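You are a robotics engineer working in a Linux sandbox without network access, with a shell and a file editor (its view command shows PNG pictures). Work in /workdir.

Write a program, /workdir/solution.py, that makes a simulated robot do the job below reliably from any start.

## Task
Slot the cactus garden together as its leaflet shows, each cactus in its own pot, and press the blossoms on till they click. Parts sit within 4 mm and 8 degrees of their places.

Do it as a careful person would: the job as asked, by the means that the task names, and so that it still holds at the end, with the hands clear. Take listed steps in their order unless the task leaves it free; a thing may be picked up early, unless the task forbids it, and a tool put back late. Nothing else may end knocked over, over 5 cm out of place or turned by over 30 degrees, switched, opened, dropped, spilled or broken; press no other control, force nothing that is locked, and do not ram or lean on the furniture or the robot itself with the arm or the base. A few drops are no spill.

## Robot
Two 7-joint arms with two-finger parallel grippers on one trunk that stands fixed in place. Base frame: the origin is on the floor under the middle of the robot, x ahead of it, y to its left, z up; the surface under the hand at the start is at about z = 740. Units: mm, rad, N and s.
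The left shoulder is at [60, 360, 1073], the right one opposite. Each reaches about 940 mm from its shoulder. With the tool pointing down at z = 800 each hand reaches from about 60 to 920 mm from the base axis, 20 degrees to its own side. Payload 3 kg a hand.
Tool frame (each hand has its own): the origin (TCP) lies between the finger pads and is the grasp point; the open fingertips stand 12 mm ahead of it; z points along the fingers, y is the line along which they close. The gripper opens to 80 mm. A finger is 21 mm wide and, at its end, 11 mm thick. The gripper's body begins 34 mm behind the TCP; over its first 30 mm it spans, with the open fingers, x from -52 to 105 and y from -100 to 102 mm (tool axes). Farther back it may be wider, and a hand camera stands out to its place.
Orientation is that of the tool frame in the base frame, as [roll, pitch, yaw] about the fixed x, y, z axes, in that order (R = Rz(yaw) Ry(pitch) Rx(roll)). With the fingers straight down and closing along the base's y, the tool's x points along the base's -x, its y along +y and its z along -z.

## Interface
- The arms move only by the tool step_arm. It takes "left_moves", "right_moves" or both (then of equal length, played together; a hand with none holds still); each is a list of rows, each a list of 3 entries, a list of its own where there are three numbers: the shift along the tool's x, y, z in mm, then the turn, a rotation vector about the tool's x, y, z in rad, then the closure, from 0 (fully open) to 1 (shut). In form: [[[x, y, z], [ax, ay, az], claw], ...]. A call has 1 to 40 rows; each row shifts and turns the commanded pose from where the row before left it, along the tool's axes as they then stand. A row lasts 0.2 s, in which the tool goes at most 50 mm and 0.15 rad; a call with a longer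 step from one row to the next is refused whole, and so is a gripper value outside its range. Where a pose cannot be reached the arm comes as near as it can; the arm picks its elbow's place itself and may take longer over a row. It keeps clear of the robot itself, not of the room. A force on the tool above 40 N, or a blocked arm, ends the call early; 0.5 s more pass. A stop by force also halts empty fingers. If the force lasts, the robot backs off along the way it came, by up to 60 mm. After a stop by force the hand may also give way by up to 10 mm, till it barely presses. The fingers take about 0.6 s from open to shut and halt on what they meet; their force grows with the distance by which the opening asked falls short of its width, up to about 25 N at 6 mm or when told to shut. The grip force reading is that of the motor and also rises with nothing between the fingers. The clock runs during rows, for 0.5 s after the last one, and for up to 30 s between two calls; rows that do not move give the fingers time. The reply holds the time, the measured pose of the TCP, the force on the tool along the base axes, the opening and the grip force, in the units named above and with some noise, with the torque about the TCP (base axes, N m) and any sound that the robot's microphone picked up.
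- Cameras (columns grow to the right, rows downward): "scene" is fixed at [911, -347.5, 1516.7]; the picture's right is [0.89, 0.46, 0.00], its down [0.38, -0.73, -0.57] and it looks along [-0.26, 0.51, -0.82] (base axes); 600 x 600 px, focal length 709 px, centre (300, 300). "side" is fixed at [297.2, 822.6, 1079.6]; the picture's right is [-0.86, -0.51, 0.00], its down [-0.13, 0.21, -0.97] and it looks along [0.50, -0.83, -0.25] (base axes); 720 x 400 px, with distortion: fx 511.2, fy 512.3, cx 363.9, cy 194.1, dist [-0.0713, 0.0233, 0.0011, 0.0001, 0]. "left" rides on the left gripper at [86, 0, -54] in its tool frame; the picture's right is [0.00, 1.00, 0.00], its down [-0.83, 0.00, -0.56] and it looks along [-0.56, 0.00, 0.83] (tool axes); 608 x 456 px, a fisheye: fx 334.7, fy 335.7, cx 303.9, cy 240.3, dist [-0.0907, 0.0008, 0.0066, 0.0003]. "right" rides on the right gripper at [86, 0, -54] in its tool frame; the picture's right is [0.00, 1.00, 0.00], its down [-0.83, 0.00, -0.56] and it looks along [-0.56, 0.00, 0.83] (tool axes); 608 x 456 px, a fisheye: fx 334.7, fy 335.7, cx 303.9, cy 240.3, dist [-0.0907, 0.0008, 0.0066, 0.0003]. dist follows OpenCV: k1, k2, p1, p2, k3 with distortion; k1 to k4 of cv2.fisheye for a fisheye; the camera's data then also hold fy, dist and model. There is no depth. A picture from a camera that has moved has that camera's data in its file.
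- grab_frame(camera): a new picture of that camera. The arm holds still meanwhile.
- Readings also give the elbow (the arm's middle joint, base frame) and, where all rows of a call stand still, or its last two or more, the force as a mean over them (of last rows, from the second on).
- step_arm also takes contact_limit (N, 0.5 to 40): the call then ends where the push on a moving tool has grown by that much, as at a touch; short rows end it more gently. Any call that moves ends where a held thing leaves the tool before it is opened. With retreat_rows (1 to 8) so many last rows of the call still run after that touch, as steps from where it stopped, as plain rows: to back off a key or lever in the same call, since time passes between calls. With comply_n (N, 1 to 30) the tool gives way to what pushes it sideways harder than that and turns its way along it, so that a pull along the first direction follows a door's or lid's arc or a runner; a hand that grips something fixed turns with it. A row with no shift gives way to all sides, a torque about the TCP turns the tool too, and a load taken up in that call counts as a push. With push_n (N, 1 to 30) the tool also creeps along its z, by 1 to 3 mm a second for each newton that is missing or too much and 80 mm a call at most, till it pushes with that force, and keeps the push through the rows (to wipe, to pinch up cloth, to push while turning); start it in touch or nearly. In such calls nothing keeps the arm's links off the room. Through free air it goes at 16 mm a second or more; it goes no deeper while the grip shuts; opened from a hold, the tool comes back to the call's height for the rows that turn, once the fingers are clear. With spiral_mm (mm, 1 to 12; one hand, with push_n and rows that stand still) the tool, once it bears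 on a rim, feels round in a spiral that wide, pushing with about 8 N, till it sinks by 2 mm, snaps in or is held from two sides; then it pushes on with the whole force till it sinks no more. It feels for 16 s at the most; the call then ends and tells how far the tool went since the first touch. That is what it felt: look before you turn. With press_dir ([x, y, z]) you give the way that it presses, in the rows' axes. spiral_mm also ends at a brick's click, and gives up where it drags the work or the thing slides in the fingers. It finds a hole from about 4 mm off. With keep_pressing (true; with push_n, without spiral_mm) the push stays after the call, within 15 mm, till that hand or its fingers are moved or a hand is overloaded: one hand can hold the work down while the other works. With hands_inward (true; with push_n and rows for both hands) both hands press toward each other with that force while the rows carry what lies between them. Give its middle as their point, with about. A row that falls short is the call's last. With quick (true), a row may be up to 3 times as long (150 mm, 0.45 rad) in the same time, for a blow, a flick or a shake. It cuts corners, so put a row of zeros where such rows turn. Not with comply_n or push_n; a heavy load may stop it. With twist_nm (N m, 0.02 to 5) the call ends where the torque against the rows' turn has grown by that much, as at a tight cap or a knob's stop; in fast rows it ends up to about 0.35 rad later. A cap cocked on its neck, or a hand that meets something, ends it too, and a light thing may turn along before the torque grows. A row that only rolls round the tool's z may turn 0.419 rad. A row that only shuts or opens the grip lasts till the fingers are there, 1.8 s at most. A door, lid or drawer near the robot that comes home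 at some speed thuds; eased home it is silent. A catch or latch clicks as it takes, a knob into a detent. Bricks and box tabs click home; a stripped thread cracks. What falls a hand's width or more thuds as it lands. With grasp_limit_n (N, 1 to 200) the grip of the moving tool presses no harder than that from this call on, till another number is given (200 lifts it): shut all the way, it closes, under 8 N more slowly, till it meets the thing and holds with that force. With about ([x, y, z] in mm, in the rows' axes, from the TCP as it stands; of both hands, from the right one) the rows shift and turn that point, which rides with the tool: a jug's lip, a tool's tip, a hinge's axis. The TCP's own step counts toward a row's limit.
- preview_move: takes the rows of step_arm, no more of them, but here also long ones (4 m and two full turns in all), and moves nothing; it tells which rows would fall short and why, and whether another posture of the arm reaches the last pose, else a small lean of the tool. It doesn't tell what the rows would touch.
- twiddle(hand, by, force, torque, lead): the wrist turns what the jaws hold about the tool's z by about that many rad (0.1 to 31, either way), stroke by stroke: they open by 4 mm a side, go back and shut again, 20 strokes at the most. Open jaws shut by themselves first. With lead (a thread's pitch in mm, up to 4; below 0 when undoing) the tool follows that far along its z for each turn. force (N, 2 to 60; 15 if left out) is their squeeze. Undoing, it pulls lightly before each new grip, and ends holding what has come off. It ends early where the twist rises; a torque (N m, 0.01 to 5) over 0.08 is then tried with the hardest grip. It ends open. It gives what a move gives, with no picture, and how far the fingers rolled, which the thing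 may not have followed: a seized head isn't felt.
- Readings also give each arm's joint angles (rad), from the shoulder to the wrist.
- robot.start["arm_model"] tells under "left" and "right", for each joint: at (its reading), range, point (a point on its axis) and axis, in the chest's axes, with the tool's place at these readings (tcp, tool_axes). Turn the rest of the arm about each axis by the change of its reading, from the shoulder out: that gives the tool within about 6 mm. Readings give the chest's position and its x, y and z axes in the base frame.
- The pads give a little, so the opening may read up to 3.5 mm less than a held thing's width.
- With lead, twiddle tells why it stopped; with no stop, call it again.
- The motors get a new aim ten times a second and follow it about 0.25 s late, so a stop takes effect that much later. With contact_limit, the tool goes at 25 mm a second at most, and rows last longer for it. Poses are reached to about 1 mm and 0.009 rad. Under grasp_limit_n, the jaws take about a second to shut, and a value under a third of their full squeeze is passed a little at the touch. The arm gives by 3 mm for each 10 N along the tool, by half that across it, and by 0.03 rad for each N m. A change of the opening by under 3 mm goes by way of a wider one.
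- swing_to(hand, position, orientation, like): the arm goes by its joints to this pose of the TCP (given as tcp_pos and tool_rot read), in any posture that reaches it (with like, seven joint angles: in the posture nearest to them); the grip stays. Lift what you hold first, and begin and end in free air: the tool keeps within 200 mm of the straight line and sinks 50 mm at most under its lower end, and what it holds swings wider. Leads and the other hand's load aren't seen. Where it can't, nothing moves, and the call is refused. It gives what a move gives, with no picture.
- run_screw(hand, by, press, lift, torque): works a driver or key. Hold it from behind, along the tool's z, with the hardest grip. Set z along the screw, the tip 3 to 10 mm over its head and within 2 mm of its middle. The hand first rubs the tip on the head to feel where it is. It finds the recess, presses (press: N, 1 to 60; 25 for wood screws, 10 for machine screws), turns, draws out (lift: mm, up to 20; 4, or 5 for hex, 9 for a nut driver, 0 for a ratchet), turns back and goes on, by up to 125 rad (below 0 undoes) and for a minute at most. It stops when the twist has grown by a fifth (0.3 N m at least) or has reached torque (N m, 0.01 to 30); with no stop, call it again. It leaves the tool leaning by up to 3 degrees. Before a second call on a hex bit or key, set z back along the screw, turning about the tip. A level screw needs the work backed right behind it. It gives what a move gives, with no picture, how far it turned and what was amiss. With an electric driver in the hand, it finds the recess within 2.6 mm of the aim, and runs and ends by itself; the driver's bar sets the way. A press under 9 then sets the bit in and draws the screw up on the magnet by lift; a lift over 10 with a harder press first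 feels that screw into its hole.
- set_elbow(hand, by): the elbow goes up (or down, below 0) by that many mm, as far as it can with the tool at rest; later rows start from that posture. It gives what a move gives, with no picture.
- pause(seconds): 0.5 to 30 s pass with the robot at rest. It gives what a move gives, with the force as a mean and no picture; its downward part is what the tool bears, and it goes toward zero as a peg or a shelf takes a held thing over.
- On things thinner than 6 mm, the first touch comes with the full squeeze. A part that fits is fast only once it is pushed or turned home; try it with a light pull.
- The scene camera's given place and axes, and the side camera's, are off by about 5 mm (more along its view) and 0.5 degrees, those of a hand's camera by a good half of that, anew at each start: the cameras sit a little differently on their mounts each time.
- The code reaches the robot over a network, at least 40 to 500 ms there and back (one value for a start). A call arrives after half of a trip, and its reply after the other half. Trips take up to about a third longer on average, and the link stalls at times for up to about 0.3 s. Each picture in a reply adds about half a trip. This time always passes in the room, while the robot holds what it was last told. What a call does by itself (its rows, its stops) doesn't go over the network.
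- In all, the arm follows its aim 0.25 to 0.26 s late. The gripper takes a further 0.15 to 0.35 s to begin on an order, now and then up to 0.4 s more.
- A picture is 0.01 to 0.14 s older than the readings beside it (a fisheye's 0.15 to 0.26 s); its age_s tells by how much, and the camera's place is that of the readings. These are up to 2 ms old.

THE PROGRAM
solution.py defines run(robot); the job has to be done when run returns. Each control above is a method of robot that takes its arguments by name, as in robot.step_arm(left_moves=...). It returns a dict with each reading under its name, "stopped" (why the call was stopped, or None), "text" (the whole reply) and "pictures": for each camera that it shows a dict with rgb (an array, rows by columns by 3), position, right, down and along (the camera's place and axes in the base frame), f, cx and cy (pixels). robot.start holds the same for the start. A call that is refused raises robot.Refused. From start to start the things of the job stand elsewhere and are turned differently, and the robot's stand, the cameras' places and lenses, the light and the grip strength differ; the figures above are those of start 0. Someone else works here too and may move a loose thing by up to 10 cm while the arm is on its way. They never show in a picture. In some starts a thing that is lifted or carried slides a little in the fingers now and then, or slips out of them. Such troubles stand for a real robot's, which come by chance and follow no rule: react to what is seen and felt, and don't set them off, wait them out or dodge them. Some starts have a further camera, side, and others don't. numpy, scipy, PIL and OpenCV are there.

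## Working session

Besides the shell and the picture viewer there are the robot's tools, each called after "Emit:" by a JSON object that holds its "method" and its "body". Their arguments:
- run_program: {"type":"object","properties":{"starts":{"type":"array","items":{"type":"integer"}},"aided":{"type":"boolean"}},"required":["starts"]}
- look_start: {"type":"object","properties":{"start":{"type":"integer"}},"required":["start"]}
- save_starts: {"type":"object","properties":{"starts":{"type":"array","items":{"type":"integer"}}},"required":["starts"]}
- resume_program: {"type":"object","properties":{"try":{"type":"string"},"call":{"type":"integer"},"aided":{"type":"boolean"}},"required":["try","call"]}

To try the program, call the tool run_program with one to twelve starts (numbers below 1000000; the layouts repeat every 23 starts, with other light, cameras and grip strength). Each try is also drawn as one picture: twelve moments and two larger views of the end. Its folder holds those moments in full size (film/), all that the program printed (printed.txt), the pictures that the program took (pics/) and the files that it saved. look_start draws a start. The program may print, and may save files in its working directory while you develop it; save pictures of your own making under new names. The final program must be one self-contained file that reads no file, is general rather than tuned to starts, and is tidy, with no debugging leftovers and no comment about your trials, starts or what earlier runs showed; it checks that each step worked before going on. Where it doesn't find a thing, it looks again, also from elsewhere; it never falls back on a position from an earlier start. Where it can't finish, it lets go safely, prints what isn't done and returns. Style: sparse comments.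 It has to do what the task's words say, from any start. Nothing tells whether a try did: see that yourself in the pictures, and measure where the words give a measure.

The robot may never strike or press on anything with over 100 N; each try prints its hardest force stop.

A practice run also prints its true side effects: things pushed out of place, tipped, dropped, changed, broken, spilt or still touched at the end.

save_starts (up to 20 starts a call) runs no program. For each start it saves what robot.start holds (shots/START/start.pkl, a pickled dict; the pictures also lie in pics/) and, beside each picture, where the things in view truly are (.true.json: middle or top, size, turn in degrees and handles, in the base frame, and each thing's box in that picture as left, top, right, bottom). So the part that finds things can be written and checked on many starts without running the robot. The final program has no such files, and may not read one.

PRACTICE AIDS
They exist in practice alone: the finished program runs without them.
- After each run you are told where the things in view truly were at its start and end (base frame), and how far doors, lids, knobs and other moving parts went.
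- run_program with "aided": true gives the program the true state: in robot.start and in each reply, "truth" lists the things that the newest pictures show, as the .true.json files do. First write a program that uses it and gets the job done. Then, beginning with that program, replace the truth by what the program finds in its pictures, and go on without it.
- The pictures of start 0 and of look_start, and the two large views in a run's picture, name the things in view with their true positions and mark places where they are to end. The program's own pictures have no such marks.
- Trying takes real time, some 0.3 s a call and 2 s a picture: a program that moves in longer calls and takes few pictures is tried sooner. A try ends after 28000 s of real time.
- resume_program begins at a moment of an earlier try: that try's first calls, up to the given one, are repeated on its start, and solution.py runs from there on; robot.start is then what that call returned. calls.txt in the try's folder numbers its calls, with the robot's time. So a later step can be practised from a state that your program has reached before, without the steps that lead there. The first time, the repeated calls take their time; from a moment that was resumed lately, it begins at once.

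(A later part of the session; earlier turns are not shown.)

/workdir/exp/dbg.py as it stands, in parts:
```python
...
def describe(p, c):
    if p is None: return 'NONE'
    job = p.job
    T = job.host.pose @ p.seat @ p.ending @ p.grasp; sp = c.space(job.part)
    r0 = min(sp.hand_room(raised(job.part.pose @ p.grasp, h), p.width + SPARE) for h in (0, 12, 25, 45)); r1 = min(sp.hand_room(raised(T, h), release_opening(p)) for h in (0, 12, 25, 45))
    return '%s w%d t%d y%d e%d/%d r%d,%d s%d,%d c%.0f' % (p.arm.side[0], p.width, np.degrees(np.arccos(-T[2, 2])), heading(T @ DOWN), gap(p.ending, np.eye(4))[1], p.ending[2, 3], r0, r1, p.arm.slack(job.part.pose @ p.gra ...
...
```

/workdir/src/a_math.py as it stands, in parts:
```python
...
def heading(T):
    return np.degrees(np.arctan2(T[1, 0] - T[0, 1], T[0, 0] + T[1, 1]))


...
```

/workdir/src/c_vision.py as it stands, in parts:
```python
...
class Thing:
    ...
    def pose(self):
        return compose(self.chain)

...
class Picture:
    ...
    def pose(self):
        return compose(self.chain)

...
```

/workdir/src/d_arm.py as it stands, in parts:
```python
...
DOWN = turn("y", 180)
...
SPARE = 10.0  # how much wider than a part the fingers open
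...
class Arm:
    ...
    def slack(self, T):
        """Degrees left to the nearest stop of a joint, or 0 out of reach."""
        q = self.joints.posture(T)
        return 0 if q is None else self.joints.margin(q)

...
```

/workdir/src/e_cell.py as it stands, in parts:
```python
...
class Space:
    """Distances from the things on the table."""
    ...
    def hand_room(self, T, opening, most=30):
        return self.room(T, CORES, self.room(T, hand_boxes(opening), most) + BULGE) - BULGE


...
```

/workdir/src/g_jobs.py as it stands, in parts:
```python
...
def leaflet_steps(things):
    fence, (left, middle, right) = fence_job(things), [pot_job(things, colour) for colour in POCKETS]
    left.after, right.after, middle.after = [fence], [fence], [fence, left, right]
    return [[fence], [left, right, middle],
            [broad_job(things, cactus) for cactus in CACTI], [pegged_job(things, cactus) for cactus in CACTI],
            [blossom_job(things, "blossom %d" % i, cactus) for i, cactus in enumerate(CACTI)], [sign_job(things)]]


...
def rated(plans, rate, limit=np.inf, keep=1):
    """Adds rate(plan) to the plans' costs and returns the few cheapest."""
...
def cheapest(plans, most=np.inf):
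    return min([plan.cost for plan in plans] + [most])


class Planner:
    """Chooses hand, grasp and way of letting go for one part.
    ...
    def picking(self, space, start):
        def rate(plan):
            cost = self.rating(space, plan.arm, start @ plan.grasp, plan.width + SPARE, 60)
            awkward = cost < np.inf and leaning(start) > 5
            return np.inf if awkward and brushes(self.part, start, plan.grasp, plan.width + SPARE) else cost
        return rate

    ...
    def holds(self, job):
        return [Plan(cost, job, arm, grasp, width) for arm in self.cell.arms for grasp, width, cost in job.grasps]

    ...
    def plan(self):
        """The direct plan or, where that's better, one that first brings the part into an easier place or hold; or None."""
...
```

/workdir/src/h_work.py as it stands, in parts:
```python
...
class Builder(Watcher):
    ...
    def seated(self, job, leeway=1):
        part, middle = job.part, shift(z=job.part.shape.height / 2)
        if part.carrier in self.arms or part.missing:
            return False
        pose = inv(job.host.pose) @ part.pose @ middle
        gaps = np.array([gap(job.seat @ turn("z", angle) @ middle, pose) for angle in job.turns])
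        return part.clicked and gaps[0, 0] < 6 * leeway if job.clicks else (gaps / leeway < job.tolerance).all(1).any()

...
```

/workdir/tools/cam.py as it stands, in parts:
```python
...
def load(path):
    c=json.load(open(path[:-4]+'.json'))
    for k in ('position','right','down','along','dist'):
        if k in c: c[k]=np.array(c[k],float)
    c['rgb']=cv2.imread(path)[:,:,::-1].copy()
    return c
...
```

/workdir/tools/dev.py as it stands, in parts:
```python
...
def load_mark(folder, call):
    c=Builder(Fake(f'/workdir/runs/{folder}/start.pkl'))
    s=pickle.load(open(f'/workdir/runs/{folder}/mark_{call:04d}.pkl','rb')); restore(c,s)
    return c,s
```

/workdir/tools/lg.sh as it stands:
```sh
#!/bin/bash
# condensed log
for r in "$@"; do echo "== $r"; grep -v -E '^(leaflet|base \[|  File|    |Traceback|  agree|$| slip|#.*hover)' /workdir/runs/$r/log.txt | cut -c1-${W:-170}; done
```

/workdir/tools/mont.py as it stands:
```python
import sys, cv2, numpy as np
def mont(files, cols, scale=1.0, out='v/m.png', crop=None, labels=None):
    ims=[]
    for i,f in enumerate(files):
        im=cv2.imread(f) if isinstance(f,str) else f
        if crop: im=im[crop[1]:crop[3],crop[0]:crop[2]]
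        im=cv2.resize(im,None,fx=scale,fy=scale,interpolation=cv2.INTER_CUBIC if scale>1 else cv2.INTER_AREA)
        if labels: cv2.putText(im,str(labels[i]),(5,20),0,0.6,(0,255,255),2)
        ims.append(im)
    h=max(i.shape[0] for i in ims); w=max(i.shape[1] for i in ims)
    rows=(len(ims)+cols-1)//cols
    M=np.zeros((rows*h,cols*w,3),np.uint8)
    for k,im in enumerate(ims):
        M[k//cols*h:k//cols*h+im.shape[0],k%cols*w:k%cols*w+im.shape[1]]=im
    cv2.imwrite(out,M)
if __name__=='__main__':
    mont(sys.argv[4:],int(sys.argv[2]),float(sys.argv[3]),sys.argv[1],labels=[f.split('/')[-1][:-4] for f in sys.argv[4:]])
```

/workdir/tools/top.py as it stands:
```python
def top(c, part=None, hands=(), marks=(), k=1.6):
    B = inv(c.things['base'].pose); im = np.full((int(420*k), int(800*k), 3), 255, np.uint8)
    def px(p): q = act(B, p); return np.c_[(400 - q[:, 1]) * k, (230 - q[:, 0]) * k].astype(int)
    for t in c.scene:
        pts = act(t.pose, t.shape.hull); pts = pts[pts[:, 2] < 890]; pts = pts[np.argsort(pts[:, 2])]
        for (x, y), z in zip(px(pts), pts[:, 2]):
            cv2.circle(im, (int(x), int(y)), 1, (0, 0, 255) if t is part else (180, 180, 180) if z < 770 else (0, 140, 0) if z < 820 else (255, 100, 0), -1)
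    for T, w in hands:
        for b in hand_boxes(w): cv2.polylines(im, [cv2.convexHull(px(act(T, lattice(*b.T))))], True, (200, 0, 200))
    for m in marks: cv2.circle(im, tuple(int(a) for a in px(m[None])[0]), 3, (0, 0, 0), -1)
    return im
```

Emit:
{"method": "run_program", "body": {"starts": [39,40,41,42,43,45], "aided": true}}

```text
start 39: the program ran to its end; ended at 1375 s after 592 calls; force stops 0; side effects: none; picture: runs/036_start39/film.png
truly, at the start (base frame, mm): garden base middle [710.0, 67.0, 748.0], turned -90.0 degrees; picket fence middle [594.0, 52.0, 780.0], turned -93.0 degrees; yellow sign middle [603.0, 278.0, 768.0], turned -91.0 degrees; blue pot middle [805.0, -49.0, 756.0], turned -94.0 degrees; broad round cactus half middle [653.0, 277.0, 789.0], turned -91.0 degrees; pegged round cactus half middle [754.0, -147.0, 793.0], turned 1.0 degrees; orange pot middle [807.0, 134.0, 756.0], turned -86.0 degrees; broad tall cactus half middle [783.0, 274.0, 801.0], turned -91.0 degrees; pegged tall cactus half middle [755.0, -229.0, 806.0], turned 1.0 degrees; cream pot middle [812.0, 35.0, 756.0], turned -90.0 degrees; broad paddle cactus half middle [718.0, 276.0, 793.0], turned -91.0 degrees; pegged paddle cactus half middle [755.0, -189.0, 796.0], turned 1.0 degrees; pink blossom middle [679.0, -151.0, 769.0], turned 1.0 degrees; pink blossom middle [680.0, -231.0, 769.0], turned 1.0 degrees; pink blossom middle [643.0, -191.0, 769.0], turned 1.0 degrees; black roller middle [665.0, -344.0, 761.0], turned -90.0 degrees
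truly, at the end (base frame, mm): garden base middle [710.0, 67.0, 748.0], turned -90.0 degrees; picket fence middle [754.0, 67.0, 780.0], turned -89.0 degrees; yellow sign middle [666.0, 66.0, 762.0], turned -90.0 degrees; blue pot middle [709.0, 155.0, 766.0], turned -89.0 degrees; broad round cactus half middle [709.0, 155.0, 801.0], turned -89.0 degrees; pegged round cactus half middle [709.0, 155.0, 805.0], turned -179.0 degrees; orange pot middle [711.0, 67.0, 766.0], turned -90.0 degrees; broad tall cactus half middle [710.0, 68.0, 813.0], turned 90.0 degrees; pegged tall cactus half middle [710.0, 67.0, 818.0], turned 180.0 degrees; cream pot middle [711.0, -21.0, 766.0], turned -90.0 degrees; broad paddle cactus half middle [711.0, -21.0, 805.0], turned -90.0 degrees; pegged paddle cactus half middle [710.0, -22.0, 808.0], turned 0.0 degrees; pink blossom middle [709.0, 155.0, 853.0], turned -55.0 degrees; pink blossom middle [710.0, 67.0, 879.0], turned 120.0 degrees; pink blossom middle [710.0, -21.0, 859.0], turned 1.0 degrees; steel roller middle [655.0, -410.0, 761.0], turned -90.0 degrees
Trying again: the blue pot stands otherwise than was thought
Trying again: the blue pot stands otherwise than was thought
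Trying again: the blue pot stands otherwise than was thought
Trying again: the blue pot stands otherwise than was thought
The cactus garden is complete.
calls 592 rss 522 cpu 770

start 40: the program ran to its end; ended at 1389 s after 483 calls; force stops 0; side effects: none; picture: runs/036_start40/film.png
truly, at the start (base frame, mm): garden base middle [705.0, 85.0, 748.0], turned -90.0 degrees; picket fence middle [607.0, 47.0, 780.0], turned -91.0 degrees; yellow sign middle [618.0, 283.0, 768.0], turned -86.0 degrees; blue pot middle [811.0, 15.0, 756.0], turned -93.0 degrees; broad round cactus half middle [668.0, 286.0, 789.0], turned -86.0 degrees; pegged round cactus half middle [729.0, -128.0, 793.0], turned -4.0 degrees; orange pot middle [809.0, 181.0, 756.0], turned -93.0 degrees; broad tall cactus half middle [798.0, 296.0, 801.0], turned -86.0 degrees; pegged tall cactus half middle [723.0, -210.0, 806.0], turned -4.0 degrees; cream pot middle [806.0, -64.0, 756.0], turned -82.0 degrees; broad paddle cactus half middle [733.0, 291.0, 793.0], turned -86.0 degrees; pegged paddle cactus half middle [726.0, -170.0, 796.0], turned -4.0 degrees; pink blossom middle [654.0, -125.0, 769.0], turned -4.0 degrees; pink blossom middle [648.0, -205.0, 769.0], turned -4.0 degrees; pink blossom middle [614.0, -162.0, 769.0], turned -4.0 degrees; slotted block middle [676.0, -166.0, 753.0], turned -94.0 degrees
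truly, at the end (base frame, mm): garden base middle [705.0, 85.0, 748.0], turned -90.0 degrees; picket fence middle [749.0, 85.0, 780.0], turned -90.0 degrees; yellow sign middle [617.0, 283.0, 768.0], turned -86.0 degrees; blue pot middle [706.0, 173.0, 766.0], turned -90.0 degrees; broad round cactus half middle [706.0, 173.0, 801.0], turned -90.0 degrees; pegged round cactus half middle [706.0, 173.0, 805.0], turned 180.0 degrees; orange pot middle [705.0, 85.0, 766.0], turned -89.0 degrees; broad tall cactus half middle [705.0, 85.0, 813.0], turned -89.0 degrees; pegged tall cactus half middle [705.0, 86.0, 818.0], turned -179.0 degrees; cream pot middle [704.0, -4.0, 766.0], turned -90.0 degrees; broad paddle cactus half middle [704.0, -4.0, 805.0], turned -90.0 degrees; pegged paddle cactus half middle [704.0, -3.0, 808.0], turned 180.0 degrees; pink blossom middle [706.0, 173.0, 853.0], turned -39.0 degrees; pink blossom middle [649.0, -203.0, 769.0], turned -3.0 degrees; pink blossom middle [705.0, 86.0, 879.0], turned 1.0 degrees; steel roller middle [655.0, -360.0, 761.0], turned -90.0 degrees
Not done: blossom 2, sign
calls 483 rss 493 cpu 704

start 41: the program ran to its end; ended at 1293 s after 545 calls; force stops 0; side effects: none; picture: runs/036_start41/film.png
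truly, at the start (base frame, mm): garden base middle [716.0, -4.0, 748.0], turned -91.0 degrees; picket fence middle [601.0, -12.0, 780.0], turned -85.0 degrees; yellow sign middle [583.0, 199.0, 768.0], turned -88.0 degrees; blue pot middle [812.0, -103.0, 756.0], turned -90.0 degrees; broad round cactus half middle [632.0, 201.0, 789.0], turned -88.0 degrees; pegged round cactus half middle [714.0, -208.0, 793.0], turned 6.0 degrees; orange pot middle [812.0, 73.0, 756.0], turned -90.0 degrees; broad tall cactus half middle [762.0, 206.0, 801.0], turned -88.0 degrees; pegged tall cactus half middle [723.0, -289.0, 806.0], turned 6.0 degrees; cream pot middle [812.0, -15.0, 756.0], turned -90.0 degrees; broad paddle cactus half middle [697.0, 203.0, 793.0], turned -88.0 degrees; pegged paddle cactus half middle [719.0, -250.0, 796.0], turned 6.0 degrees; pink blossom middle [640.0, -218.0, 769.0], turned 6.0 degrees; pink blossom middle [649.0, -298.0, 769.0], turned 6.0 degrees; pink blossom middle [607.0, -262.0, 769.0], turned 6.0 degrees; slotted block middle [673.0, 202.0, 751.0], turned -88.0 degrees
truly, at the end (base frame, mm): garden base middle [716.0, -3.0, 748.0], turned -91.0 degrees; picket fence middle [760.0, -4.0, 780.0], turned -91.0 degrees; yellow sign middle [672.0, -1.0, 762.0], turned 90.0 degrees; blue pot middle [717.0, 85.0, 766.0], turned 89.0 degrees; broad round cactus half middle [717.0, 85.0, 801.0], turned -91.0 degrees; pegged round cactus half middle [717.0, 85.0, 805.0], turned -1.0 degrees; orange pot middle [715.0, -3.0, 766.0], turned -91.0 degrees; broad tall cactus half middle [715.0, -4.0, 813.0], turned -91.0 degrees; pegged tall cactus half middle [715.0, -3.0, 818.0], turned -1.0 degrees; cream pot middle [714.0, -91.0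, 766.0], turned 89.0 degrees; broad paddle cactus half middle [714.0, -91.0, 805.0], turned -91.0 degrees; pegged paddle cactus half middle [714.0, -91.0, 808.0], turned 179.0 degrees; pink blossom middle [717.0, 85.0, 853.0], turned -79.0 degrees; pink blossom middle [714.0, -91.0, 859.0], turned -1.0 degrees; pink blossom middle [715.0, -3.0, 879.0], turned -60.0 degrees; steel roller middle [655.0, -460.0, 761.0], turned -90.0 degrees
The cactus garden is complete.
calls 545 rss 454 cpu 645

start 42: the program ran to its end; ended at 1368 s after 594 calls; force stops 0; side effects: none; picture: runs/036_start42/film.png
truly, at the start (base frame, mm): garden base middle [703.0, 61.0, 748.0], turned -92.0 degrees; picket fence middle [608.0, 85.0, 780.0], turned -90.0 degrees; yellow sign middle [610.0, 287.0, 768.0], turned -97.0 degrees; blue pot middle [830.0, -179.0, 756.0], turned -160.0 degrees; broad round cactus half middle [660.0, 281.0, 789.0], turned -97.0 degrees; pegged round cactus half middle [715.0, -128.0, 793.0], turned -2.0 degrees; orange pot middle [807.0, 179.0, 756.0], turned -86.0 degrees; broad tall cactus half middle [789.0, 266.0, 801.0], turned -97.0 degrees; pegged tall cactus half middle [711.0, -209.0, 806.0], turned -2.0 degrees; cream pot middle [806.0, 46.0, 756.0], turned -79.0 degrees; broad paddle cactus half middle [724.0, 273.0, 793.0], turned -97.0 degrees; pegged paddle cactus half middle [713.0, -170.0, 796.0], turned -2.0 degrees; pink blossom middle [640.0, -127.0, 769.0], turned -2.0 degrees; pink blossom middle [636.0, -207.0, 769.0], turned -2.0 degrees; pink blossom middle [601.0, -165.0, 769.0], turned -2.0 degrees; slotted block middle [663.0, -168.0, 753.0], turned -92.0 degrees
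truly, at the end (base frame, mm): garden base middle [704.0, 61.0, 748.0], turned -92.0 degrees; picket fence middle [748.0, 60.0, 780.0], turned -92.0 degrees; yellow sign middle [660.0, 62.0, 762.0], turned -92.0 degrees; blue pot middle [707.0, 149.0, 766.0], turned 90.0 degrees; broad round cactus half middle [707.0, 149.0, 801.0], turned 89.0 degrees; pegged round cactus half middle [707.0, 149.0, 805.0], turned -180.0 degrees; orange pot middle [705.0, 61.0, 766.0], turned -92.0 degrees; broad tall cactus half middle [705.0, 61.0, 813.0], turned 89.0 degrees; pegged tall cactus half middle [705.0, 61.0, 818.0], turned 179.0 degrees; cream pot middle [701.0, -27.0, 766.0], turned 88.0 degrees; broad paddle cactus half middle [701.0, -27.0, 805.0], turned -92.0 degrees; pegged paddle cactus half middle [701.0, -27.0, 808.0], turned 178.0 degrees; pink blossom middle [707.0, 149.0, 853.0], turned -117.0 degrees; pink blossom middle [705.0, 61.0, 879.0], turned 119.0 degrees; pink blossom middle [701.0, -27.0, 859.0], turned 0.0 degrees; steel roller middle [655.0, -360.0, 761.0], turned -90.0 degrees
The cactus garden is complete.
calls 594 rss 484 cpu 731

start 43: the program ran to its end; ended at 1465 s after 592 calls; force stops 0; side effects: none; picture: runs/036_start43/film.png
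truly, at the start (base frame, mm): garden base middle [707.0, 11.0, 748.0], turned -90.0 degrees; picket fence middle [600.0, -2.0, 780.0], turned -92.0 degrees; yellow sign middle [617.0, 211.0, 768.0], turned -84.0 degrees; blue pot middle [809.0, -124.0, 756.0], turned -88.0 degrees; broad round cactus half middle [666.0, 216.0, 789.0], turned -84.0 degrees; pegged round cactus half middle [705.0, -199.0, 793.0], turned 0.0 degrees; orange pot middle [882.0, 237.0, 756.0], turned 175.0 degrees; broad tall cactus half middle [795.0, 228.0, 801.0], turned -84.0 degrees; pegged tall cactus half middle [706.0, -281.0, 806.0], turned 0.0 degrees; cream pot middle [808.0, -46.0, 756.0], turned -97.0 degrees; broad paddle cactus half middle [731.0, 222.0, 793.0], turned -84.0 degrees; pegged paddle cactus half middle [706.0, -241.0, 796.0], turned 0.0 degrees; pink blossom middle [630.0, -202.0, 769.0], turned 0.0 degrees; pink blossom middle [631.0, -282.0, 769.0], turned 0.0 degrees; pink blossom middle [594.0, -242.0, 769.0], turned 0.0 degrees; slotted block middle [706.0, 220.0, 751.0], turned -84.0 degrees
truly, at the end (base frame, mm): garden base middle [707.0, 11.0, 748.0], turned -90.0 degrees; picket fence middle [752.0, 12.0, 780.0], turned -90.0 degrees; yellow sign middle [664.0, 11.0, 762.0], turned -90.0 degrees; blue pot middle [708.0, 99.0, 766.0], turned -89.0 degrees; broad round cactus half middle [708.0, 99.0, 801.0], turned -89.0 degrees; pegged round cactus half middle [708.0, 99.0, 805.0], turned 1.0 degrees; orange pot middle [707.0, 11.0, 766.0], turned 90.0 degrees; broad tall cactus half middle [707.0, 12.0, 813.0], turned -90.0 degrees; pegged tall cactus half middle [707.0, 12.0, 818.0], turned 180.0 degrees; cream pot middle [707.0, -77.0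, 766.0], turned 90.0 degrees; broad paddle cactus half middle [707.0, -77.0, 805.0], turned -90.0 degrees; pegged paddle cactus half middle [706.0, -78.0, 808.0], turned -180.0 degrees; pink blossom middle [708.0, 99.0, 853.0], turned -125.0 degrees; pink blossom middle [707.0, 12.0, 879.0], turned -1.0 degrees; pink blossom middle [706.0, -78.0, 859.0], turned 1.0 degrees; steel roller middle [655.0, -460.0, 761.0], turned -90.0 degrees
The cactus garden is complete.
calls 592 rss 443 cpu 836

start 45: the program ran to its end; ended at 1543 s after 645 calls; force stops 0; side effects: none; picture: runs/036_start45/film.png
truly, at the start (base frame, mm): garden base middle [708.0, 0.0, 748.0], turned -94.0 degrees; picket fence middle [593.0, -33.0, 780.0], turned -91.0 degrees; yellow sign middle [595.0, 231.0, 768.0], turned -87.0 degrees; blue pot middle [812.0, -103.0, 756.0], turned -90.0 degrees; broad round cactus half middle [644.0, 234.0, 789.0], turned -87.0 degrees; pegged round cactus half middle [723.0, -205.0, 793.0], turned 10.0 degrees; orange pot middle [865.0, 243.0, 756.0], turned 111.0 degrees; broad tall cactus half middle [774.0, 242.0, 801.0], turned -87.0 degrees; pegged tall cactus half middle [737.0, -285.0, 806.0], turned 10.0 degrees; cream pot middle [812.0, -15.0, 756.0], turned -90.0 degrees; broad paddle cactus half middle [709.0, 238.0, 793.0], turned -87.0 degrees; pegged paddle cactus half middle [731.0, -246.0, 796.0], turned 10.0 degrees; pink blossom middle [650.0, -219.0, 769.0], turned 10.0 degrees; pink blossom middle [664.0, -298.0, 769.0], turned 10.0 degrees; pink blossom middle [620.0, -265.0, 769.0], turned 10.0 degrees; slotted block middle [681.0, -255.0, 753.0], turned -80.0 degrees
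truly, at the end (base frame, mm): garden base middle [708.0, 0.0, 748.0], turned -94.0 degrees; picket fence middle [752.0, -3.0, 780.0], turned 86.0 degrees; yellow sign middle [664.0, 4.0, 762.0], turned 86.0 degrees; blue pot middle [714.0, 88.0, 766.0], turned -94.0 degrees; broad round cactus half middle [714.0, 88.0, 801.0], turned -94.0 degrees; pegged round cactus half middle [713.0, 88.0, 805.0], turned 176.0 degrees; orange pot middle [708.0, -1.0, 766.0], turned 86.0 degrees; broad tall cactus half middle [708.0, -1.0, 813.0], turned -94.0 degrees; pegged tall cactus half middle [707.0, -1.0, 818.0], turned 176.0 degrees; cream pot middle [701.0, -87.0, 766.0], turned 86.0 degrees; broad paddle cactus half middle [701.0, -87.0, 805.0], turned -94.0 degrees; pegged paddle cactus half middle [701.0, -87.0, 808.0], turned -4.0 degrees; pink blossom middle [713.0, 88.0, 853.0], turned 117.0 degrees; pink blossom middle [707.0, -1.0, 879.0], turned 53.0 degrees; pink blossom middle [701.0, -87.0, 859.0], turned -71.0 degrees; steel roller middle [655.0, -460.0, 761.0], turned -90.0 degrees
Trying again: the fence won't go in
The cactus garden is complete.
calls 645 rss 410 cpu 773
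```

```bash
cd /workdir; W=170 tools/lg.sh 036_start40 | tail -60; grep "^#" runs/036_start40/log.txt | grep -v hover | tr '\n' ';'; nproc
```

```text
 width 4.4 5.0 [ 0.2 -0.3  0.5]
pegged tall r w5 t7 y-179 e0/24 r30,6 s48,30 c4 HELD
 insert [0. 0.] -3.59 False 
 placed [ 0.47  0.12  0.02 -0.1  -0.1  -0.13]
#348 pegged tall done t=1039 cpu=598
pegged round l w5 t15 y0 e0/24 r4,9 s16,56 c13 
 pick [ 2.04 -0.5   0.12 -0.02 -0.35  0.66] [0.38, 0.67]
 width 4.5 5.0 [-0.1 -0.9 -0.1]
pegged round l w5 t14 y-179 e0/24 r28,9 s18,42 c3 HELD
 insert [0. 0.] -4.5 False 
 placed [-0.24 -0.2  -0.06  0.03  0.02  0.11]
#379 pegged round done t=1113 cpu=615
pegged paddle r w5 t0 y0 e0/24 r27,6 s55,42 c4 
 pick [-0.58 -0.45 -0.37 -0.09 -0.3  -0.08] [0.38, 0.64]
 width 4.9 5.0 [-0.4  1.3 -0.3]
pegged paddle r w5 t0 y-179 e0/24 r30,6 s55,42 c4 HELD
  TRUE SLIDE 394 pegged paddle [ 2.94  0.31 -0.89] 4.9
refused it found no way there; nothing moved left [587.03  91.15 956.98] [ 424.72  423.92 1013.24] [293. 222. 162. 110.  76.  49.] [ 34.  11.  -0. 132.  69.   4. -74.]
 insert [0. 0.] -2.68 False 
 placed [-0.16  0.24 -0.04 -0.    0.42  0.04]
#410 pegged paddle done t=1191 cpu=636
blossom 0 l w22 t0 y-90 e0/0 r3,7 s27,62 c7 
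 pick [ 0.81 -0.21  0.16 -0.08 -0.54  0.32] [0.45, 0.46]
 width 23.8 22 [-0.2  0.   0.1]
 in hand 23.8 [ 0.16  1.18  1.58 -1.56  0.47 -0.66] [0.38 0.38 0.37 0.37 0.37]
blossom 0 l w24 t2 y-89 e0/0 r28,6 s30,62 c2 HELD
refused it found no way there; nothing moved right [635.56  47.3  961.53] [ 424.78 -424.93 1013.27] [451. 372. 287. 201. 117.  26.] [-34.  25.  -3. 110. -49.  17.  67.]
refused it found no way there; nothing moved right [ 614.94   11.58 1019.92] [ 424.78 -424.93 1013.27] [451. 382. 307. 226. 143.  64.] [-28.  15.  -5. 115. -22.  29.  44.
 insert [0. 0.] 0.74 True heard: snap
 placed [ 0.1   0.67 -0.28  0.01  0.12  0.72]
#444 blossom 0 done t=1284 cpu=674
blossom 1 l w22 t0 y-89 e0/0 r3,10 s29,52 c7 
 pick [-0.24 -0.04  0.42 -0.06  0.72  0.25] [0.43, 0.46]
 width 23.8 22 [-0.2  0.7 -0.8]
 in hand 23.8 [-0.25 -1.38  1.07  1.11 -0.31 -0.61] [0.36 0.36 0.36 0.36 0.36]
blossom 1 l w24 t0 y-89 e0/0 r30,10 s32,52 c0 HELD
refused it found no way there; nothing moved right [635.36 -41.19 983.23] [ 424.78 -424.99 1013.24] [376. 311. 245. 177. 102.  28.] [-21.  16.  -8. 119. -51.  20.  75.]
 insert [0. 0.] 8.99 True 
 insert [1.3 0. ] 8.98 True 
 insert [-1.3  0. ] 9.08 True 
 insert [0.  1.3] 8.86 True 
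 insert [ 0.  -1.3] 2.56 True heard: snap
 placed [-0.19 -0.6  -0.01  0.09  0.01  0.21]
#481 blossom 1 done t=1368 cpu=694
blossom 2 NONE 
#481 blossom 2 done t=1368 cpu=695
blossom 2 NONE 
#481 blossom 2 done t=1368 cpu=696
blossom 2 NONE 
#481 blossom 2 done t=1368 cpu=697
blossom 2 NONE 
#481 blossom 2 done t=1368 cpu=698
blossom 2 NONE 
#481 blossom 2 done t=1368 cpu=699
blossom 2 NONE 
#481 blossom 2 done t=1368 cpu=700
blossom 2 NONE 
#481 blossom 2 done t=1368 cpu=702
blossom 2 NONE 
#481 blossom 2 done t=1368 cpu=703
#30 surveyed t=59 cpu=80;#121 fence done t=470 cpu=378;#153 blue pot done t=571 cpu=454;#187 cream pot done t=643 cpu=474;#219 orange pot done t=728 cpu=506;#251 broad tall done t=809 cpu=535;#282 broad paddle done t=885 cpu=557;#315 broad round done t=955 cpu=572;#348 pegged tall done t=1039 cpu=598;#379 pegged round done t=1113 cpu=615;#410 pegged paddle done t=1191 cpu=636;#444 blossom 0 done t=1284 cpu=674;#481 blossom 1 done t=1368 cpu=694;#481 blossom 2 done t=1368 cpu=695;#481 blossom 2 done t=1368 cpu=696;#481 blossom 2 done t=1368 cpu=697;#481 blossom 2 done t=1368 cpu=698;#481 blossom 2 done t=1368 cpu=699;#481 blossom 2 done t=1368 cpu=700;#481 blossom 2 done t=1368 cpu=702;#481 blossom 2 done t=1368 cpu=703;2
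```

```bash
cd /workdir; W=170 tools/lg.sh 036_start39 | sed -n 1,60p; W=170 tools/lg.sh 036_start45 | grep -A45 "^fence"| head -60
```

```text
== 036_start39
find fence block [0.38, 0.3, 0.3, 0.22] [593.8   52.4  739.72]
find pegged tall [0.38, 0.19, 0.18, 0.17] [ 754.77 -231.69  744.1 ]
find pegged paddle [0.35, 0.16] [ 754.1  -189.56  743.78]
#30 surveyed t=47 cpu=80
blue pot r w67 t15 y-157 e0/0 r5,12 s23,36 c42 @[-36  68]/-15 
  wide blue pot [1.   1.61] [-5.1  10.62  0.18 -0.24 -0.06 -1.22]
TROUBLE the blue pot stands otherwise than was thought
#33 trouble t=82 cpu=133
blue pot r w67 t8 y15 e0/0 r5,7 s14,26 c41 @[-36  68]/-15 
  wide blue pot [1.   1.79] [-6.65 15.68  0.03 -0.03 -0.26  0.05]
TROUBLE the blue pot stands otherwise than was thought
#40 trouble t=120 cpu=191
blue pot r w65 t8 y7 e0/0 r4,10 s14,26 c44 @[-36  68]/-15 
 pick [-1.32  0.42  0.1   0.16  0.65  0.57] [0.41, 0.54]
 width 51.5 65.19 [0.3 0.  0.5]
 in hand 51.5 [-1.88 -2.31 -1.07 -0.83  0.05 24.95] [0.23 0.23 0.22 0.2  0.19]
blue pot r w52 t7 y47 e0/0 r29,7 s19,19 c27 @[-36  96]/50 HELD
  wide blue pot [1.   1.18 1.38 1.23 1.33] [ 1.7   0.81  9.67  0.25 -4.94  0.58]
 insert [0. 0.] -4.46 False 
  wide blue pot [1.  1.3] [ 7.33  1.39  0.35 -0.47 -0.61 -2.43]
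 placed [ 7.37  1.37  0.47 -0.5  -0.62 -2.39]
blue pot l w53 t25 y-2 e13/5 r-14,-17 s29,52 c16 
cream pot l w53 t22 y-179 e0/0 r9,9 s25,49 c13 @[-36 -96]/0 
 pick [ 0.04 -0.12 -0.51 -0.36  0.42 -0.09] [0.45, 0.62]
 width 51.8 53.0 [-0.4 -0.8  0.9]
 in hand 51.8 [-0.79  0.38  0.39  0.29  0.75 -0.12] [0.54 0.54 0.46 0.2  0.2 ]
cream pot l w52 t21 y-179 e0/0 r30,8 s30,49 c11 @[-36 -96]/0 HELD
 insert [0. 0.] -0.33 True 
 placed [ 0.3   0.51  0.25  0.07  0.17 -0.01]
cream pot l w53 t0 y-179 e0/0 r12,6 s42,31 c2 
orange pot l w0 t14 y-41 e0/0 r12,16 s27,26 c12 SLIDE [ -5 -19] 
 pick [0.2  0.31 0.06 0.04 0.17 0.09] [0.49, 0.5]
 touch [-0.51 -0.46 -1.82] False
 slid [-0.35 -1.49  0.48 -0.06  0.21  0.04] 
orange pot l w53 t0 y-179 e0/0 r16,10 s14,46 c7 
blue pot l w53 t25 y177 e13/5 r-3,5 s59,52 c16 
cream pot l w53 t0 y-179 e0/0 r12,6 s42,31 c2 
orange pot l w53 t0 y-179 e0/0 r16,10 s14,46 c7 
fence l w5 t0 y-89 e0/0 r21,14 s62,32 c0 
SWING [ 0.01 -0.   -0.04  0.03 -0.22 -0.01  0.19] [0.81 0.27]
 pick [ 0.35 -0.36 -0.42 -0.2  -0.21 -0.05] [0.57, 0.5]
 width 4.5 5.0 [ 0.2 -0.3  0.4]
fence l w5 t0 y-89 e0/0 r30,14 s61,32 c0 HELD
 insert [0. 0.] 12.43 True 
 insert [0.6 0. ] 12.73 True 
 insert [-0.6 -0. ] 2.43 True 
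 placed [-0.52 -0.81  0.02  0.16 -0.08  0.11]
#153 fence done t=434 cpu=397
blue pot l w53 t25 y-2 e13/5 r12,5 s29,52 c17 
  wide blue pot [1.  1.3] [ 9.01  3.4  -5.52 -6.95 -0.44 -2.03]
TROUBLE the blue pot stands otherwise than was thought
#159 trouble t=476 cpu=448
blue pot r w53 t32 y-3 e13/5 r4,5 s41,35 c22 
  wide blue pot [1.   1.46] [ 0.84 -2.6   3.86  6.54  1.27  0.93]
TROUBLE the blue pot stands otherwise than was thought
#171 trouble t=508 cpu=463
blue pot l w53 t25 y177 e13/5 r15,5 s59,53 c16 
 pick [-0.51  0.5   0.48 -0.21  1.33 -0.85] [0.49, 0.5]
 width 51.7 53.0 [ 0.2 -0.4  0.6]
fence r w5 t0 y85 e0/0 r20,20 s61,20 c1 
 pick [ 0.17 -1.55 -0.04 -0.77 -0.41 -0.25] [0.5, 0.53]
 width 4.6 5.0 [ 0.4 -0.2  0.1]
  TRUE SLIDE 87 fence [-2.4  -0.66 -1.72] 4.6
fence r w5 t0 y85 e0/0 r30,21 s63,20 c1 HELD
 insert [0. 0.] 9.82 True 
 insert [0.6 0. ] 10.72 True 
  TRUE SLIDE 103 fence [2.49 0.23 1.74] 4.6
 insert [-0.6 -0. ] 11.02 True 
 insert [-1.2 -0. ] 11.02 True 
 insert [-1.8 -0. ] 10.72 True 
 insert [-2.3 -0. ] 8.93 True 
 insert [-1.5 -0. ] 9.62 True 
 insert [-0.9 -0. ] 9.62 True 
 insert [-0.3 -0. ] 10.22 True 
 insert [0.3 0. ] 10.02 True 
 insert [0.9 0. ] 10.02 True 
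 insert [1.3 0. ] 9.81 True 
 insert [1.8 0. ] 9.81 True 
 insert [2.3 0. ] 10.11 True 
 insert [0. 0.] 9.6 True 
 insert [0.6 0. ] 9.9 True 
 insert [-0.6 -0. ] 9.5 True 
 insert [-1.2 -0. ] 9.4 True 
 insert [-1.8 -0. ] 9.9 True 
 insert [-2.3 -0. ] 9.9 True 
 insert [-1.5 -0. ] 9.8 True 
 insert [-0.9 -0. ] 9.8 True 
 insert [-0.3 -0. ] 9.8 True 
 insert [0.3 0. ] 10.0 True 
 insert [0.9 0. ] 10.0 True 
 insert [1.3 0. ] 9.9 True 
 insert [1.8 0. ] 9.0 True 
 insert [2.3 0. ] 10.81 True 
TROUBLE the fence won't go in
#140 trouble t=360 cpu=241
fence r w5 t1 y-94 e0/0 r30,22 s25,9 c4 HELD
 insert [0. 0.] 0.42 True 
 placed [ 0.31 -0.8   0.02 -0.1  -0.4   0.23]
#161 fence done t=397 cpu=250
orange pot NONE 
broad tall l w5 t4 y-90 e0/0 r25,30 s45,58 c0 
 pick [-0.1  -0.02 -0.12 -0.27 -0.05 -0.26] [0.51, 0.43]
 width 4.3 5.0 [-1.4  0.3  0.1]
broad tall l w5 t4 y-90 e0/0 r30,30 s45,58 c0 HELD
 insert [0. 0.] -0.04 True 
 placed [ 0.71 -0.79 -0.04  0.09 -0.43  0.6 ]
orange pot l w0 t21 y-36 e0/0 r13,11 s29,42 c15 SLIDE [-35  -3] 
 pick [-0.45 -0.32  0.31 -0.07  1.39  0.2 ] [0.48, 0.57]
 touch [ 0.41 -0.24 -1.9 ] False
 slid [-0.31 -2.24  1.27  0.02  0.03  4.7 ] 
orange pot l w53 t22 y175 e0/0 r6,5 s41,48 c12 
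 pick [-0.16  0.27 -1.23 -0.35  0.   -0.13] [0.49, 0.55]
 width 51.9 53.0 [-0.3 -0.2 -0.1]
 in hand 51.9 [ 0.19  0.2  -0.52 -0.06  0.32  0.04] [0.51 0.51 0.51 0.19 0.18]
orange pot l w52 t21 y175 e0/0 r27,6 s46,48 c2 HELD
 insert [0. 0.] 0.22 True 
 placed [ 0.35  0.64  0.25  0.16 -0.45  0.08]
#241 orange pot done t=626 cpu=468
blue pot r w53 t7 y-4 e0/0 r7,4 s18,17 c11 
```

```bash
cd /workdir; export OMP_NUM_THREADS=1 OPENBLAS_NUM_THREADS=1; cat > /tmp/t3.py <<'E'
exec(open('/workdir/tools/dev.py').read())
def jobs_of(c):
    return {j.part.name: j for js in leaflet_steps(c.things) for j in js}
for call in (410, 444, 481):
    c, s = load_mark('036_start40', call); J = jobs_of(c)
    for name in ('blossom 0', 'blossom 1', 'blossom 2'):
        job = J[name]
        if c.seated(job): continue
        t0 = time.time(); P = Planner(c, job)
        picks = rated(P.holds(job), P.picking(P.now, job.part.pose), keep=40)
        print(call, name, job.part.pose[:3, 3], 'finals', len(P.finals), round(cheapest(P.finals),1), 'picks', len(picks), round(cheapest(picks),1), describe(P.plan(), c), round(time.time()-t0,1))
print([(t.name, t.pose[:3,3].round()) for t in c.scene if 'other' in t.name or 'leaf' in t.name or 'rack' in t.name])
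exec(open('/workdir/tools/top.py').read())
cv2.imwrite('/workdir/v/a.png', top(c, job.part))
for h in P.holds(job)[::9]:
    T = job.part.pose @ h.grasp
    print(h.arm.side, round(heading(T@DOWN)), round(h.arm.slack(T)), {t.name: round(Space([t], -np.inf).hand_room(T, h.width+SPARE),1) for t in c.scene if t is not job.part and Space([t], -np.inf).hand_room(T, h.width+SPARE) < 5})
E
python3 /tmp/t3.py
```

```text
410 blossom 0 [ 652.53 -123.15  761.7 ] finals 80 1.1 picks 40 6.2 l w22 t0 y-90 e0/0 r3,7 s27,62 c7 2.4
410 blossom 1 [ 613.51 -160.96  761.57] finals 80 0.3 picks 40 6.3 l w22 t0 y-89 e0/0 r3,10 s29,53 c7 2.0
410 blossom 2 [ 648.17 -202.8   761.68] finals 80 0.3 picks 0 inf NONE 1.5
444 blossom 1 [ 613.87 -161.07  761.81] finals 80 0.3 picks 40 6.3 l w22 t0 y-89 e0/0 r3,10 s29,52 c7 2.1
444 blossom 2 [ 648.32 -203.07  761.87] finals 80 0.3 picks 0 inf NONE 1.5
481 blossom 2 [ 648.24 -203.12  762.22] finals 80 0.3 picks 0 inf NONE 1.4
[('leaflet', array([853., 162., 744.])), ('leaflet', array([ 851., -505.,  744.])), ('other kit', array([ 851., -505.,  740.])), ('pegged rack', array([ 676., -165.,  741.])), ('broad rack', array([708., 290., 740.]))]
left 87 0 {'other kit': np.float64(-2.8), 'pegged rack': np.float64(3.5)}
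left 147 0 {'other kit': np.float64(-2.2), 'pegged rack': np.float64(3.5)}
left -153 0 {'other kit': np.float64(-2.3), 'pegged rack': np.float64(3.5)}
left -93 0 {'other kit': np.float64(-2.8), 'pegged rack': np.float64(3.5)}
left -33 0 {'other kit': np.float64(-2.2), 'pegged rack': np.float64(3.5)}
left 27 0 {'other kit': np.float64(-2.3), 'pegged rack': np.float64(3.5)}
left 57 0 {'other kit': np.float64(-2.3), 'pegged rack': np.float64(3.5)}
left 117 0 {'other kit': np.float64(-2.8), 'pegged rack': np.float64(3.6)}
left 177 0 {'other kit': np.float64(-2.3), 'pegged rack': np.float64(3.5)}
left -123 0 {'other kit': np.float64(-2.3), 'pegged rack': np.float64(3.5)}
left -63 0 {'other kit': np.float64(-2.8), 'pegged rack': np.float64(3.6)}
left -3 0 {'other kit': np.float64(-2.3), 'pegged rack': np.float64(3.5)}
right 87 61 {'other kit': np.float64(-2.8), 'pegged rack': np.float64(3.5)}
right 147 61 {'other kit': np.float64(-2.2), 'pegged rack': np.float64(3.5)}
right -153 28 {'other kit': np.float64(-2.3), 'pegged rack': np.float64(3.5)}
right -93 23 {'other kit': np.float64(-2.8), 'pegged rack': np.float64(3.5)}
right -33 61 {'other kit': np.float64(-2.2), 'pegged rack': np.float64(3.5)}
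right 27 61 {'other kit': np.float64(-2.3), 'pegged rack': np.float64(3.5)}
right 57 61 {'other kit': np.float64(-2.3), 'pegged rack': np.float64(3.5)}
right 117 61 {'other kit': np.float64(-2.8), 'pegged rack': np.float64(3.6)}
right 177 48 {'other kit': np.float64(-2.3), 'pegged rack': np.float64(3.5)}
right -123 15 {'other kit': np.float64(-2.3), 'pegged rack': np.float64(3.5)}
right -63 41 {'other kit': np.float64(-2.8), 'pegged rack': np.float64(3.6)}
right -3 61 {'other kit': np.float64(-2.3), 'pegged rack': np.float64(3.5)}
```

View /workdir/runs/036_start40/film.png

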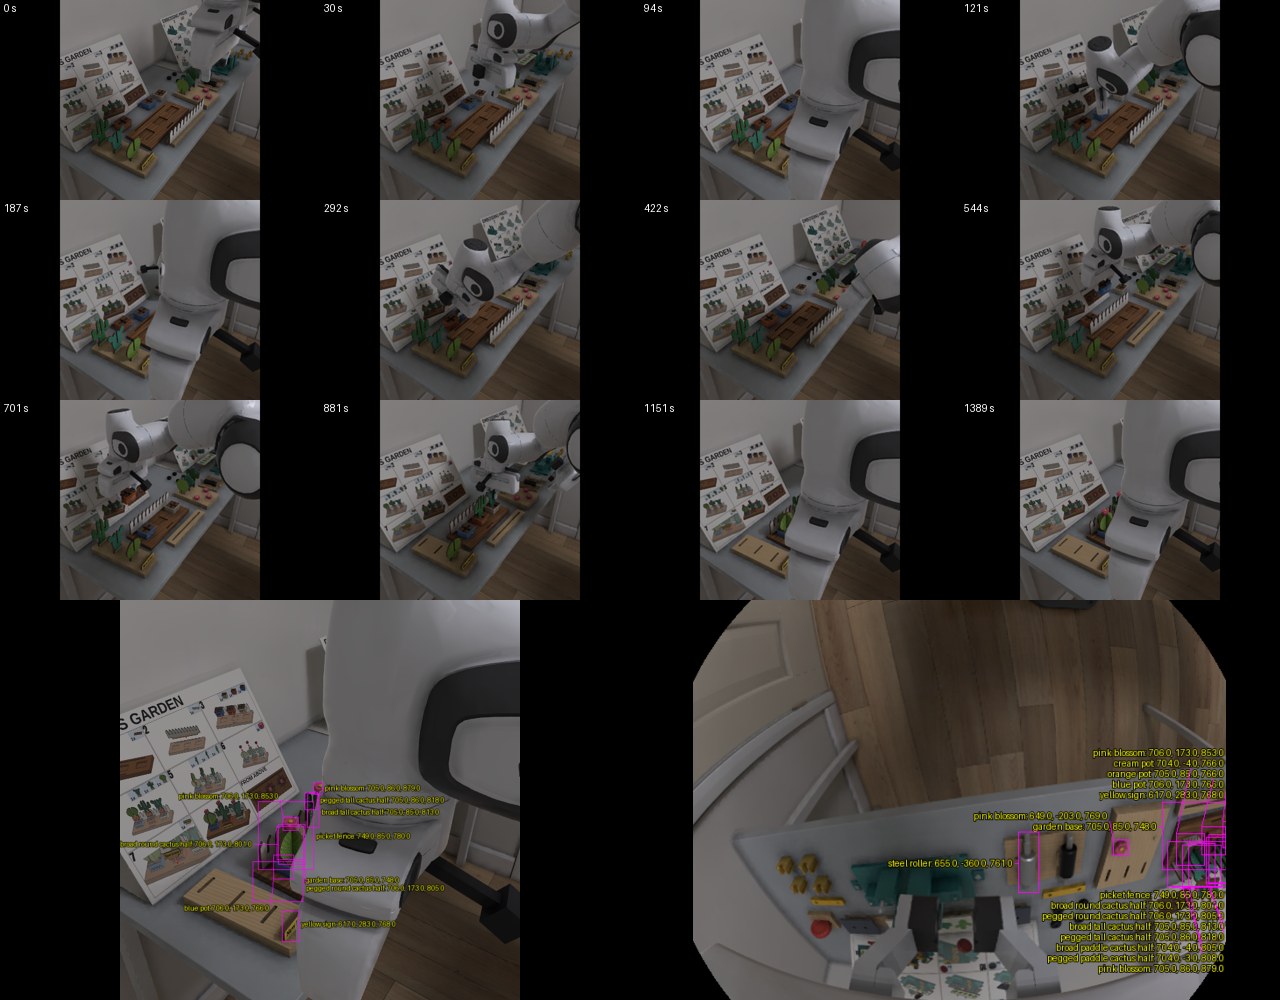

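```bash
cd /workdir; export OMP_NUM_THREADS=1 OPENBLAS_NUM_THREADS=1; for r in runs/03[0-6]_*; do [ -f $r/log.txt ] && echo "$(basename $r) $(grep '^leaflet' $r/log.txt | tail -1) | $(grep -E 'roller' $r/moves.txt | grep FIRST | cut -d' ' -f2-6 | tr '\n' ' ')"; done; python3 - <<'E'
import json,glob
for n in range(23):
    seen={}
    for f in glob.glob(f'/workdir/shots/{n}/**/*.true.json', recursive=True):
        d=json.load(open(f)); d=d if isinstance(d,list) else d.get('things',d)
        for t in d:
            if not any(k in t['name'] for k in ('cactus','pot','fence','sign','garden')): seen.setdefault((t['name'],tuple(t.get('centre') or t.get('middle') or ())),t.get('size'))
    if n in (17,16,0): print(n, seen)
E
```

```text
030_start23 leaflet [846.83 136.05 743.26] 0.43 [ 851.6  -503.93  743.26] 0.56 [1.28, 0.76] | steel roller [655.0, -310.0, 761.0] black roller [665.0, -244.0, 761.0] 
030_start24 leaflet [847.1   35.88 744.06] 0.07 [ 847.82 -601.12  744.06] 0.56 [1.13, 0.63] | steel roller [655.0, -410.0, 761.0] black roller [665.0, -344.0, 761.0] 
030_start26 leaflet [846.62  84.74 743.74] 0.24 [ 849.31 -555.25  743.74] 0.58 [1.07, 0.57] | steel roller [655.0, -360.0, 761.0] black roller [665.0, -294.0, 761.0] 
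030_start28 leaflet [846.73  35.76 744.74] 0.34 [ 850.55 -604.22  744.74] 0.58 [1.29, 0.78] | steel roller [655.0, -410.0, 761.0] 
030_start30 leaflet [846.34 -14.93 744.15] 0.33 [ 849.98 -654.92  744.15] 0.59 [1.25, 0.71] | steel roller [655.0, -460.0, 761.0] 
030_start37 leaflet [847.96  86.09 744.87] -0.04 [ 847.52 -550.91  744.87] 0.58 [1.18, 0.67] | steel roller [655.0, -360.0, 761.0] black roller [665.0, -294.0, 761.0] 
030_start38 leaflet [848.11 -14.98 743.77] 0.09 [ 849.06 -654.98  743.77] 0.45 [0.96, 0.56] | steel roller [655.0, -460.0, 761.0] black roller [665.0, -394.0, 761.0] 
030_start44 leaflet [846.7   86.69 744.08] 0.09 [ 847.73 -550.31  744.08] 0.52 [1.03, 0.59] | steel roller [655.0, -360.0, 761.0] 
031_start25 leaflet [851.15  -8.54 743.55] -0.34 [ 847.34 -651.53  743.55] 0.49 [1.16, 0.74] | 
031_start27 leaflet [849.14 -13.41 744.44] -0.23 [ 846.53 -650.4   744.44] 0.64 [1.23, 0.69] | 
031_start29 leaflet [848.7  134.82 744.46] 0.09 [ 849.65 -502.18  744.46] 0.55 [1.14, 0.7] | 
031_start31 leaflet [850.34  -8.65 743.93] -0.2 [ 848.1  -651.65  743.93] 0.53 [1.08, 0.67] | 
031_start33 leaflet [ 677.61 -119.    745.39] 45.15 [1131.36 -570.35  745.39] 0.58 [1.32, 0.8] | 
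031_start34 leaflet [845.88 -13.76 744.25] 0.39 [ 850.2  -653.75  744.25] 0.56 [1.28, 0.79] | 
032_start25 leaflet [851.41  -8.48 744.69] -0.31 [ 847.94 -648.47  744.69] 0.48 [1.16, 0.75] | steel roller [655.0, -460.0, 761.0] black roller [665.0, -394.0, 761.0] 
032_start27 leaflet [847.1  -13.25 744.6 ] 0.19 [ 849.18 -653.25  744.6 ] 0.63 [1.24, 0.69] | steel roller [655.0, -460.0, 761.0] black roller [665.0, -394.0, 761.0] 
032_start29 leaflet [848.83 134.81 744.37] 0.11 [ 850.02 -502.19  744.37] 0.56 [1.16, 0.7] | steel roller [655.0, -310.0, 761.0] black roller [665.0, -244.0, 761.0] 
032_start31 leaflet [850.07  -8.57 744.35] -0.33 [ 846.41 -651.56  744.35] 0.52 [1.09, 0.67] | steel roller [655.0, -460.0, 761.0] 
032_start33 leaflet [ 678.34 -119.69  743.89] 45.3 [1133.24 -569.87  743.89] 0.6 [1.34, 0.8] | 
032_start34 leaflet [847.61 -15.29 743.71] 0.26 [ 850.55 -652.28  743.71] 0.58 [1.3, 0.79] | steel roller [655.0, -460.0, 761.0] 
033_start27 leaflet [849.08 -13.31 744.34] -0.2 [ 846.8  -653.31  744.34] 0.64 [1.24, 0.69] | steel roller [655.0, -460.0, 761.0] 
033_start31 leaflet [848.16  -8.56 744.13] 0.07 [ 848.92 -654.56  744.13] 0.54 [1.09, 0.67] | steel roller [655.0, -460.0, 761.0] 
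034_start27 leaflet [848.95 -13.24 744.64] -0.14 [ 847.38 -653.24  744.64] 0.64 [1.25, 0.7] | steel roller [655.0, -460.0, 761.0] 
034_start31 leaflet [848.27  -8.9  743.75] 0.03 [ 848.64 -654.9   743.75] 0.55 [1.1, 0.68] | steel roller [655.0, -460.0, 761.0] black roller [665.0, -394.0, 761.0] 
035_start27 leaflet [849.07 -14.5  744.03] -0.03 [ 848.75 -654.5   744.03] 0.63 [1.25, 0.69] | steel roller [655.0, -460.0, 761.0] black roller [665.0, -394.0, 761.0] 
035_start35 leaflet [848.82  89.53 743.99] 0.33 [ 852.82 -604.46  743.99] 0.55 [0.81, 0.63] | steel roller [655.0, -410.0, 761.0] black roller [665.0, -344.0, 761.0] 
035_start36 leaflet [847.39  34.52 743.65] 0.12 [ 848.71 -602.47  743.65] 0.57 [1.18, 0.69] | steel roller [655.0, -410.0, 761.0] 
035_start39 leaflet [848.37  34.26 743.57] -0.03 [ 848.   -602.74  743.57] 0.53 [1.11, 0.68] | steel roller [655.0, -410.0, 761.0] 
035_start40 leaflet [851.42 162.53 744.66] 0.19 [ 853.59 -504.47  744.66] 0.24 [0.76, 0.64] | steel roller [655.0, -360.0, 761.0] 
035_start41 leaflet [850.61 -11.99 744.35] 0.01 [ 850.71 -651.99  744.35] 0.6 [1.09, 0.54] | steel roller [655.0, -460.0, 761.0] black roller [665.0, -394.0, 761.0] 
035_start42 leaflet [847.43  85.14 744.15] 0.19 [ 849.6  -554.85  744.15] 0.53 [1.15, 0.67] | steel roller [655.0, -360.0, 761.0] black roller [665.0, -294.0, 761.0] 
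035_start43 leaflet [850.03 -16.18 744.77] 0.01 [ 850.16 -653.18  744.77] 0.53 [1.11, 0.67] | steel roller [655.0, -460.0, 761.0] 
036_start39 leaflet [848.35  34.27 744.23] -0.03 [ 847.97 -602.73  744.23] 0.55 [1.15, 0.67] | steel roller [655.0, -410.0, 761.0] 
036_start40 leaflet [853.4  162.2  743.99] -0.21 [ 850.99 -504.8   743.99] 0.24 [0.76, 0.64] | steel roller [655.0, -360.0, 761.0] 
036_start41 leaflet [850.56 -12.12 743.66] -0.05 [ 850.04 -652.12  743.66] 0.61 [1.1, 0.55] | steel roller [655.0, -460.0, 761.0] black roller [665.0, -394.0, 761.0] 
036_start42 leaflet [847.49  84.8  744.4 ] 0.16 [ 849.28 -555.2   744.4 ] 0.52 [1.12, 0.66] | steel roller [655.0, -360.0, 761.0] black roller [665.0, -294.0, 761.0] 
036_start43 leaflet [847.82 -12.88 744.7 ] 0.06 [ 848.46 -652.88  744.7 ] 0.54 [1.15, 0.68] | steel roller [655.0, -460.0, 761.0] black roller [665.0, -394.0, 761.0] 
036_start45 leaflet [847.61 -16.09 744.6 ] 0.18 [ 849.65 -656.09  744.6 ] 0.5 [1.13, 0.73] | steel roller [655.0, -460.0, 761.0] black roller [665.0, -394.0, 761.0] 
0 {('pink blossom', (655.0, -41.0, 769.0)): [25.0, 25.0, 14.0], ('pink blossom', (658.0, -121.0, 769.0)): [25.0, 25.0, 14.0], ('pink blossom', (620.0, -83.0, 769.0)): [25.0, 25.0, 14.0]}
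16 {('pink blossom', (679.0, -151.0, 769.0)): [25.0, 25.0, 14.0], ('pink blossom', (680.0, -231.0, 769.0)): [25.0, 25.0, 14.0], ('pink blossom', (643.0, -191.0, 769.0)): [25.0, 25.0, 14.0], ('black roller', (665.0, -344.0, 761.0)): [26.0, 26.0, 106.0]}
17 {('pink blossom', (654.0, -125.0, 769.0)): [25.0, 25.0, 14.0], ('pink blossom', (648.0, -205.0, 769.0)): [25.0, 25.0, 14.0], ('pink blossom', (614.0, -162.0, 769.0)): [25.0, 25.0, 14.0], ('slotted block', (708.0, 289.0, 751.0)): [80.0, 210.0, 22.0]}grep: runs/031_start25/moves.txt: No such file or directory
grep: runs/031_start27/moves.txt: No such file or directory
grep: runs/031_start29/moves.txt: No such file or directory
grep: runs/031_start31/moves.txt: No such file or directory
grep: runs/031_start33/moves.txt: No such file or directory
grep: runs/031_start34/moves.txt: No such file or directory
```

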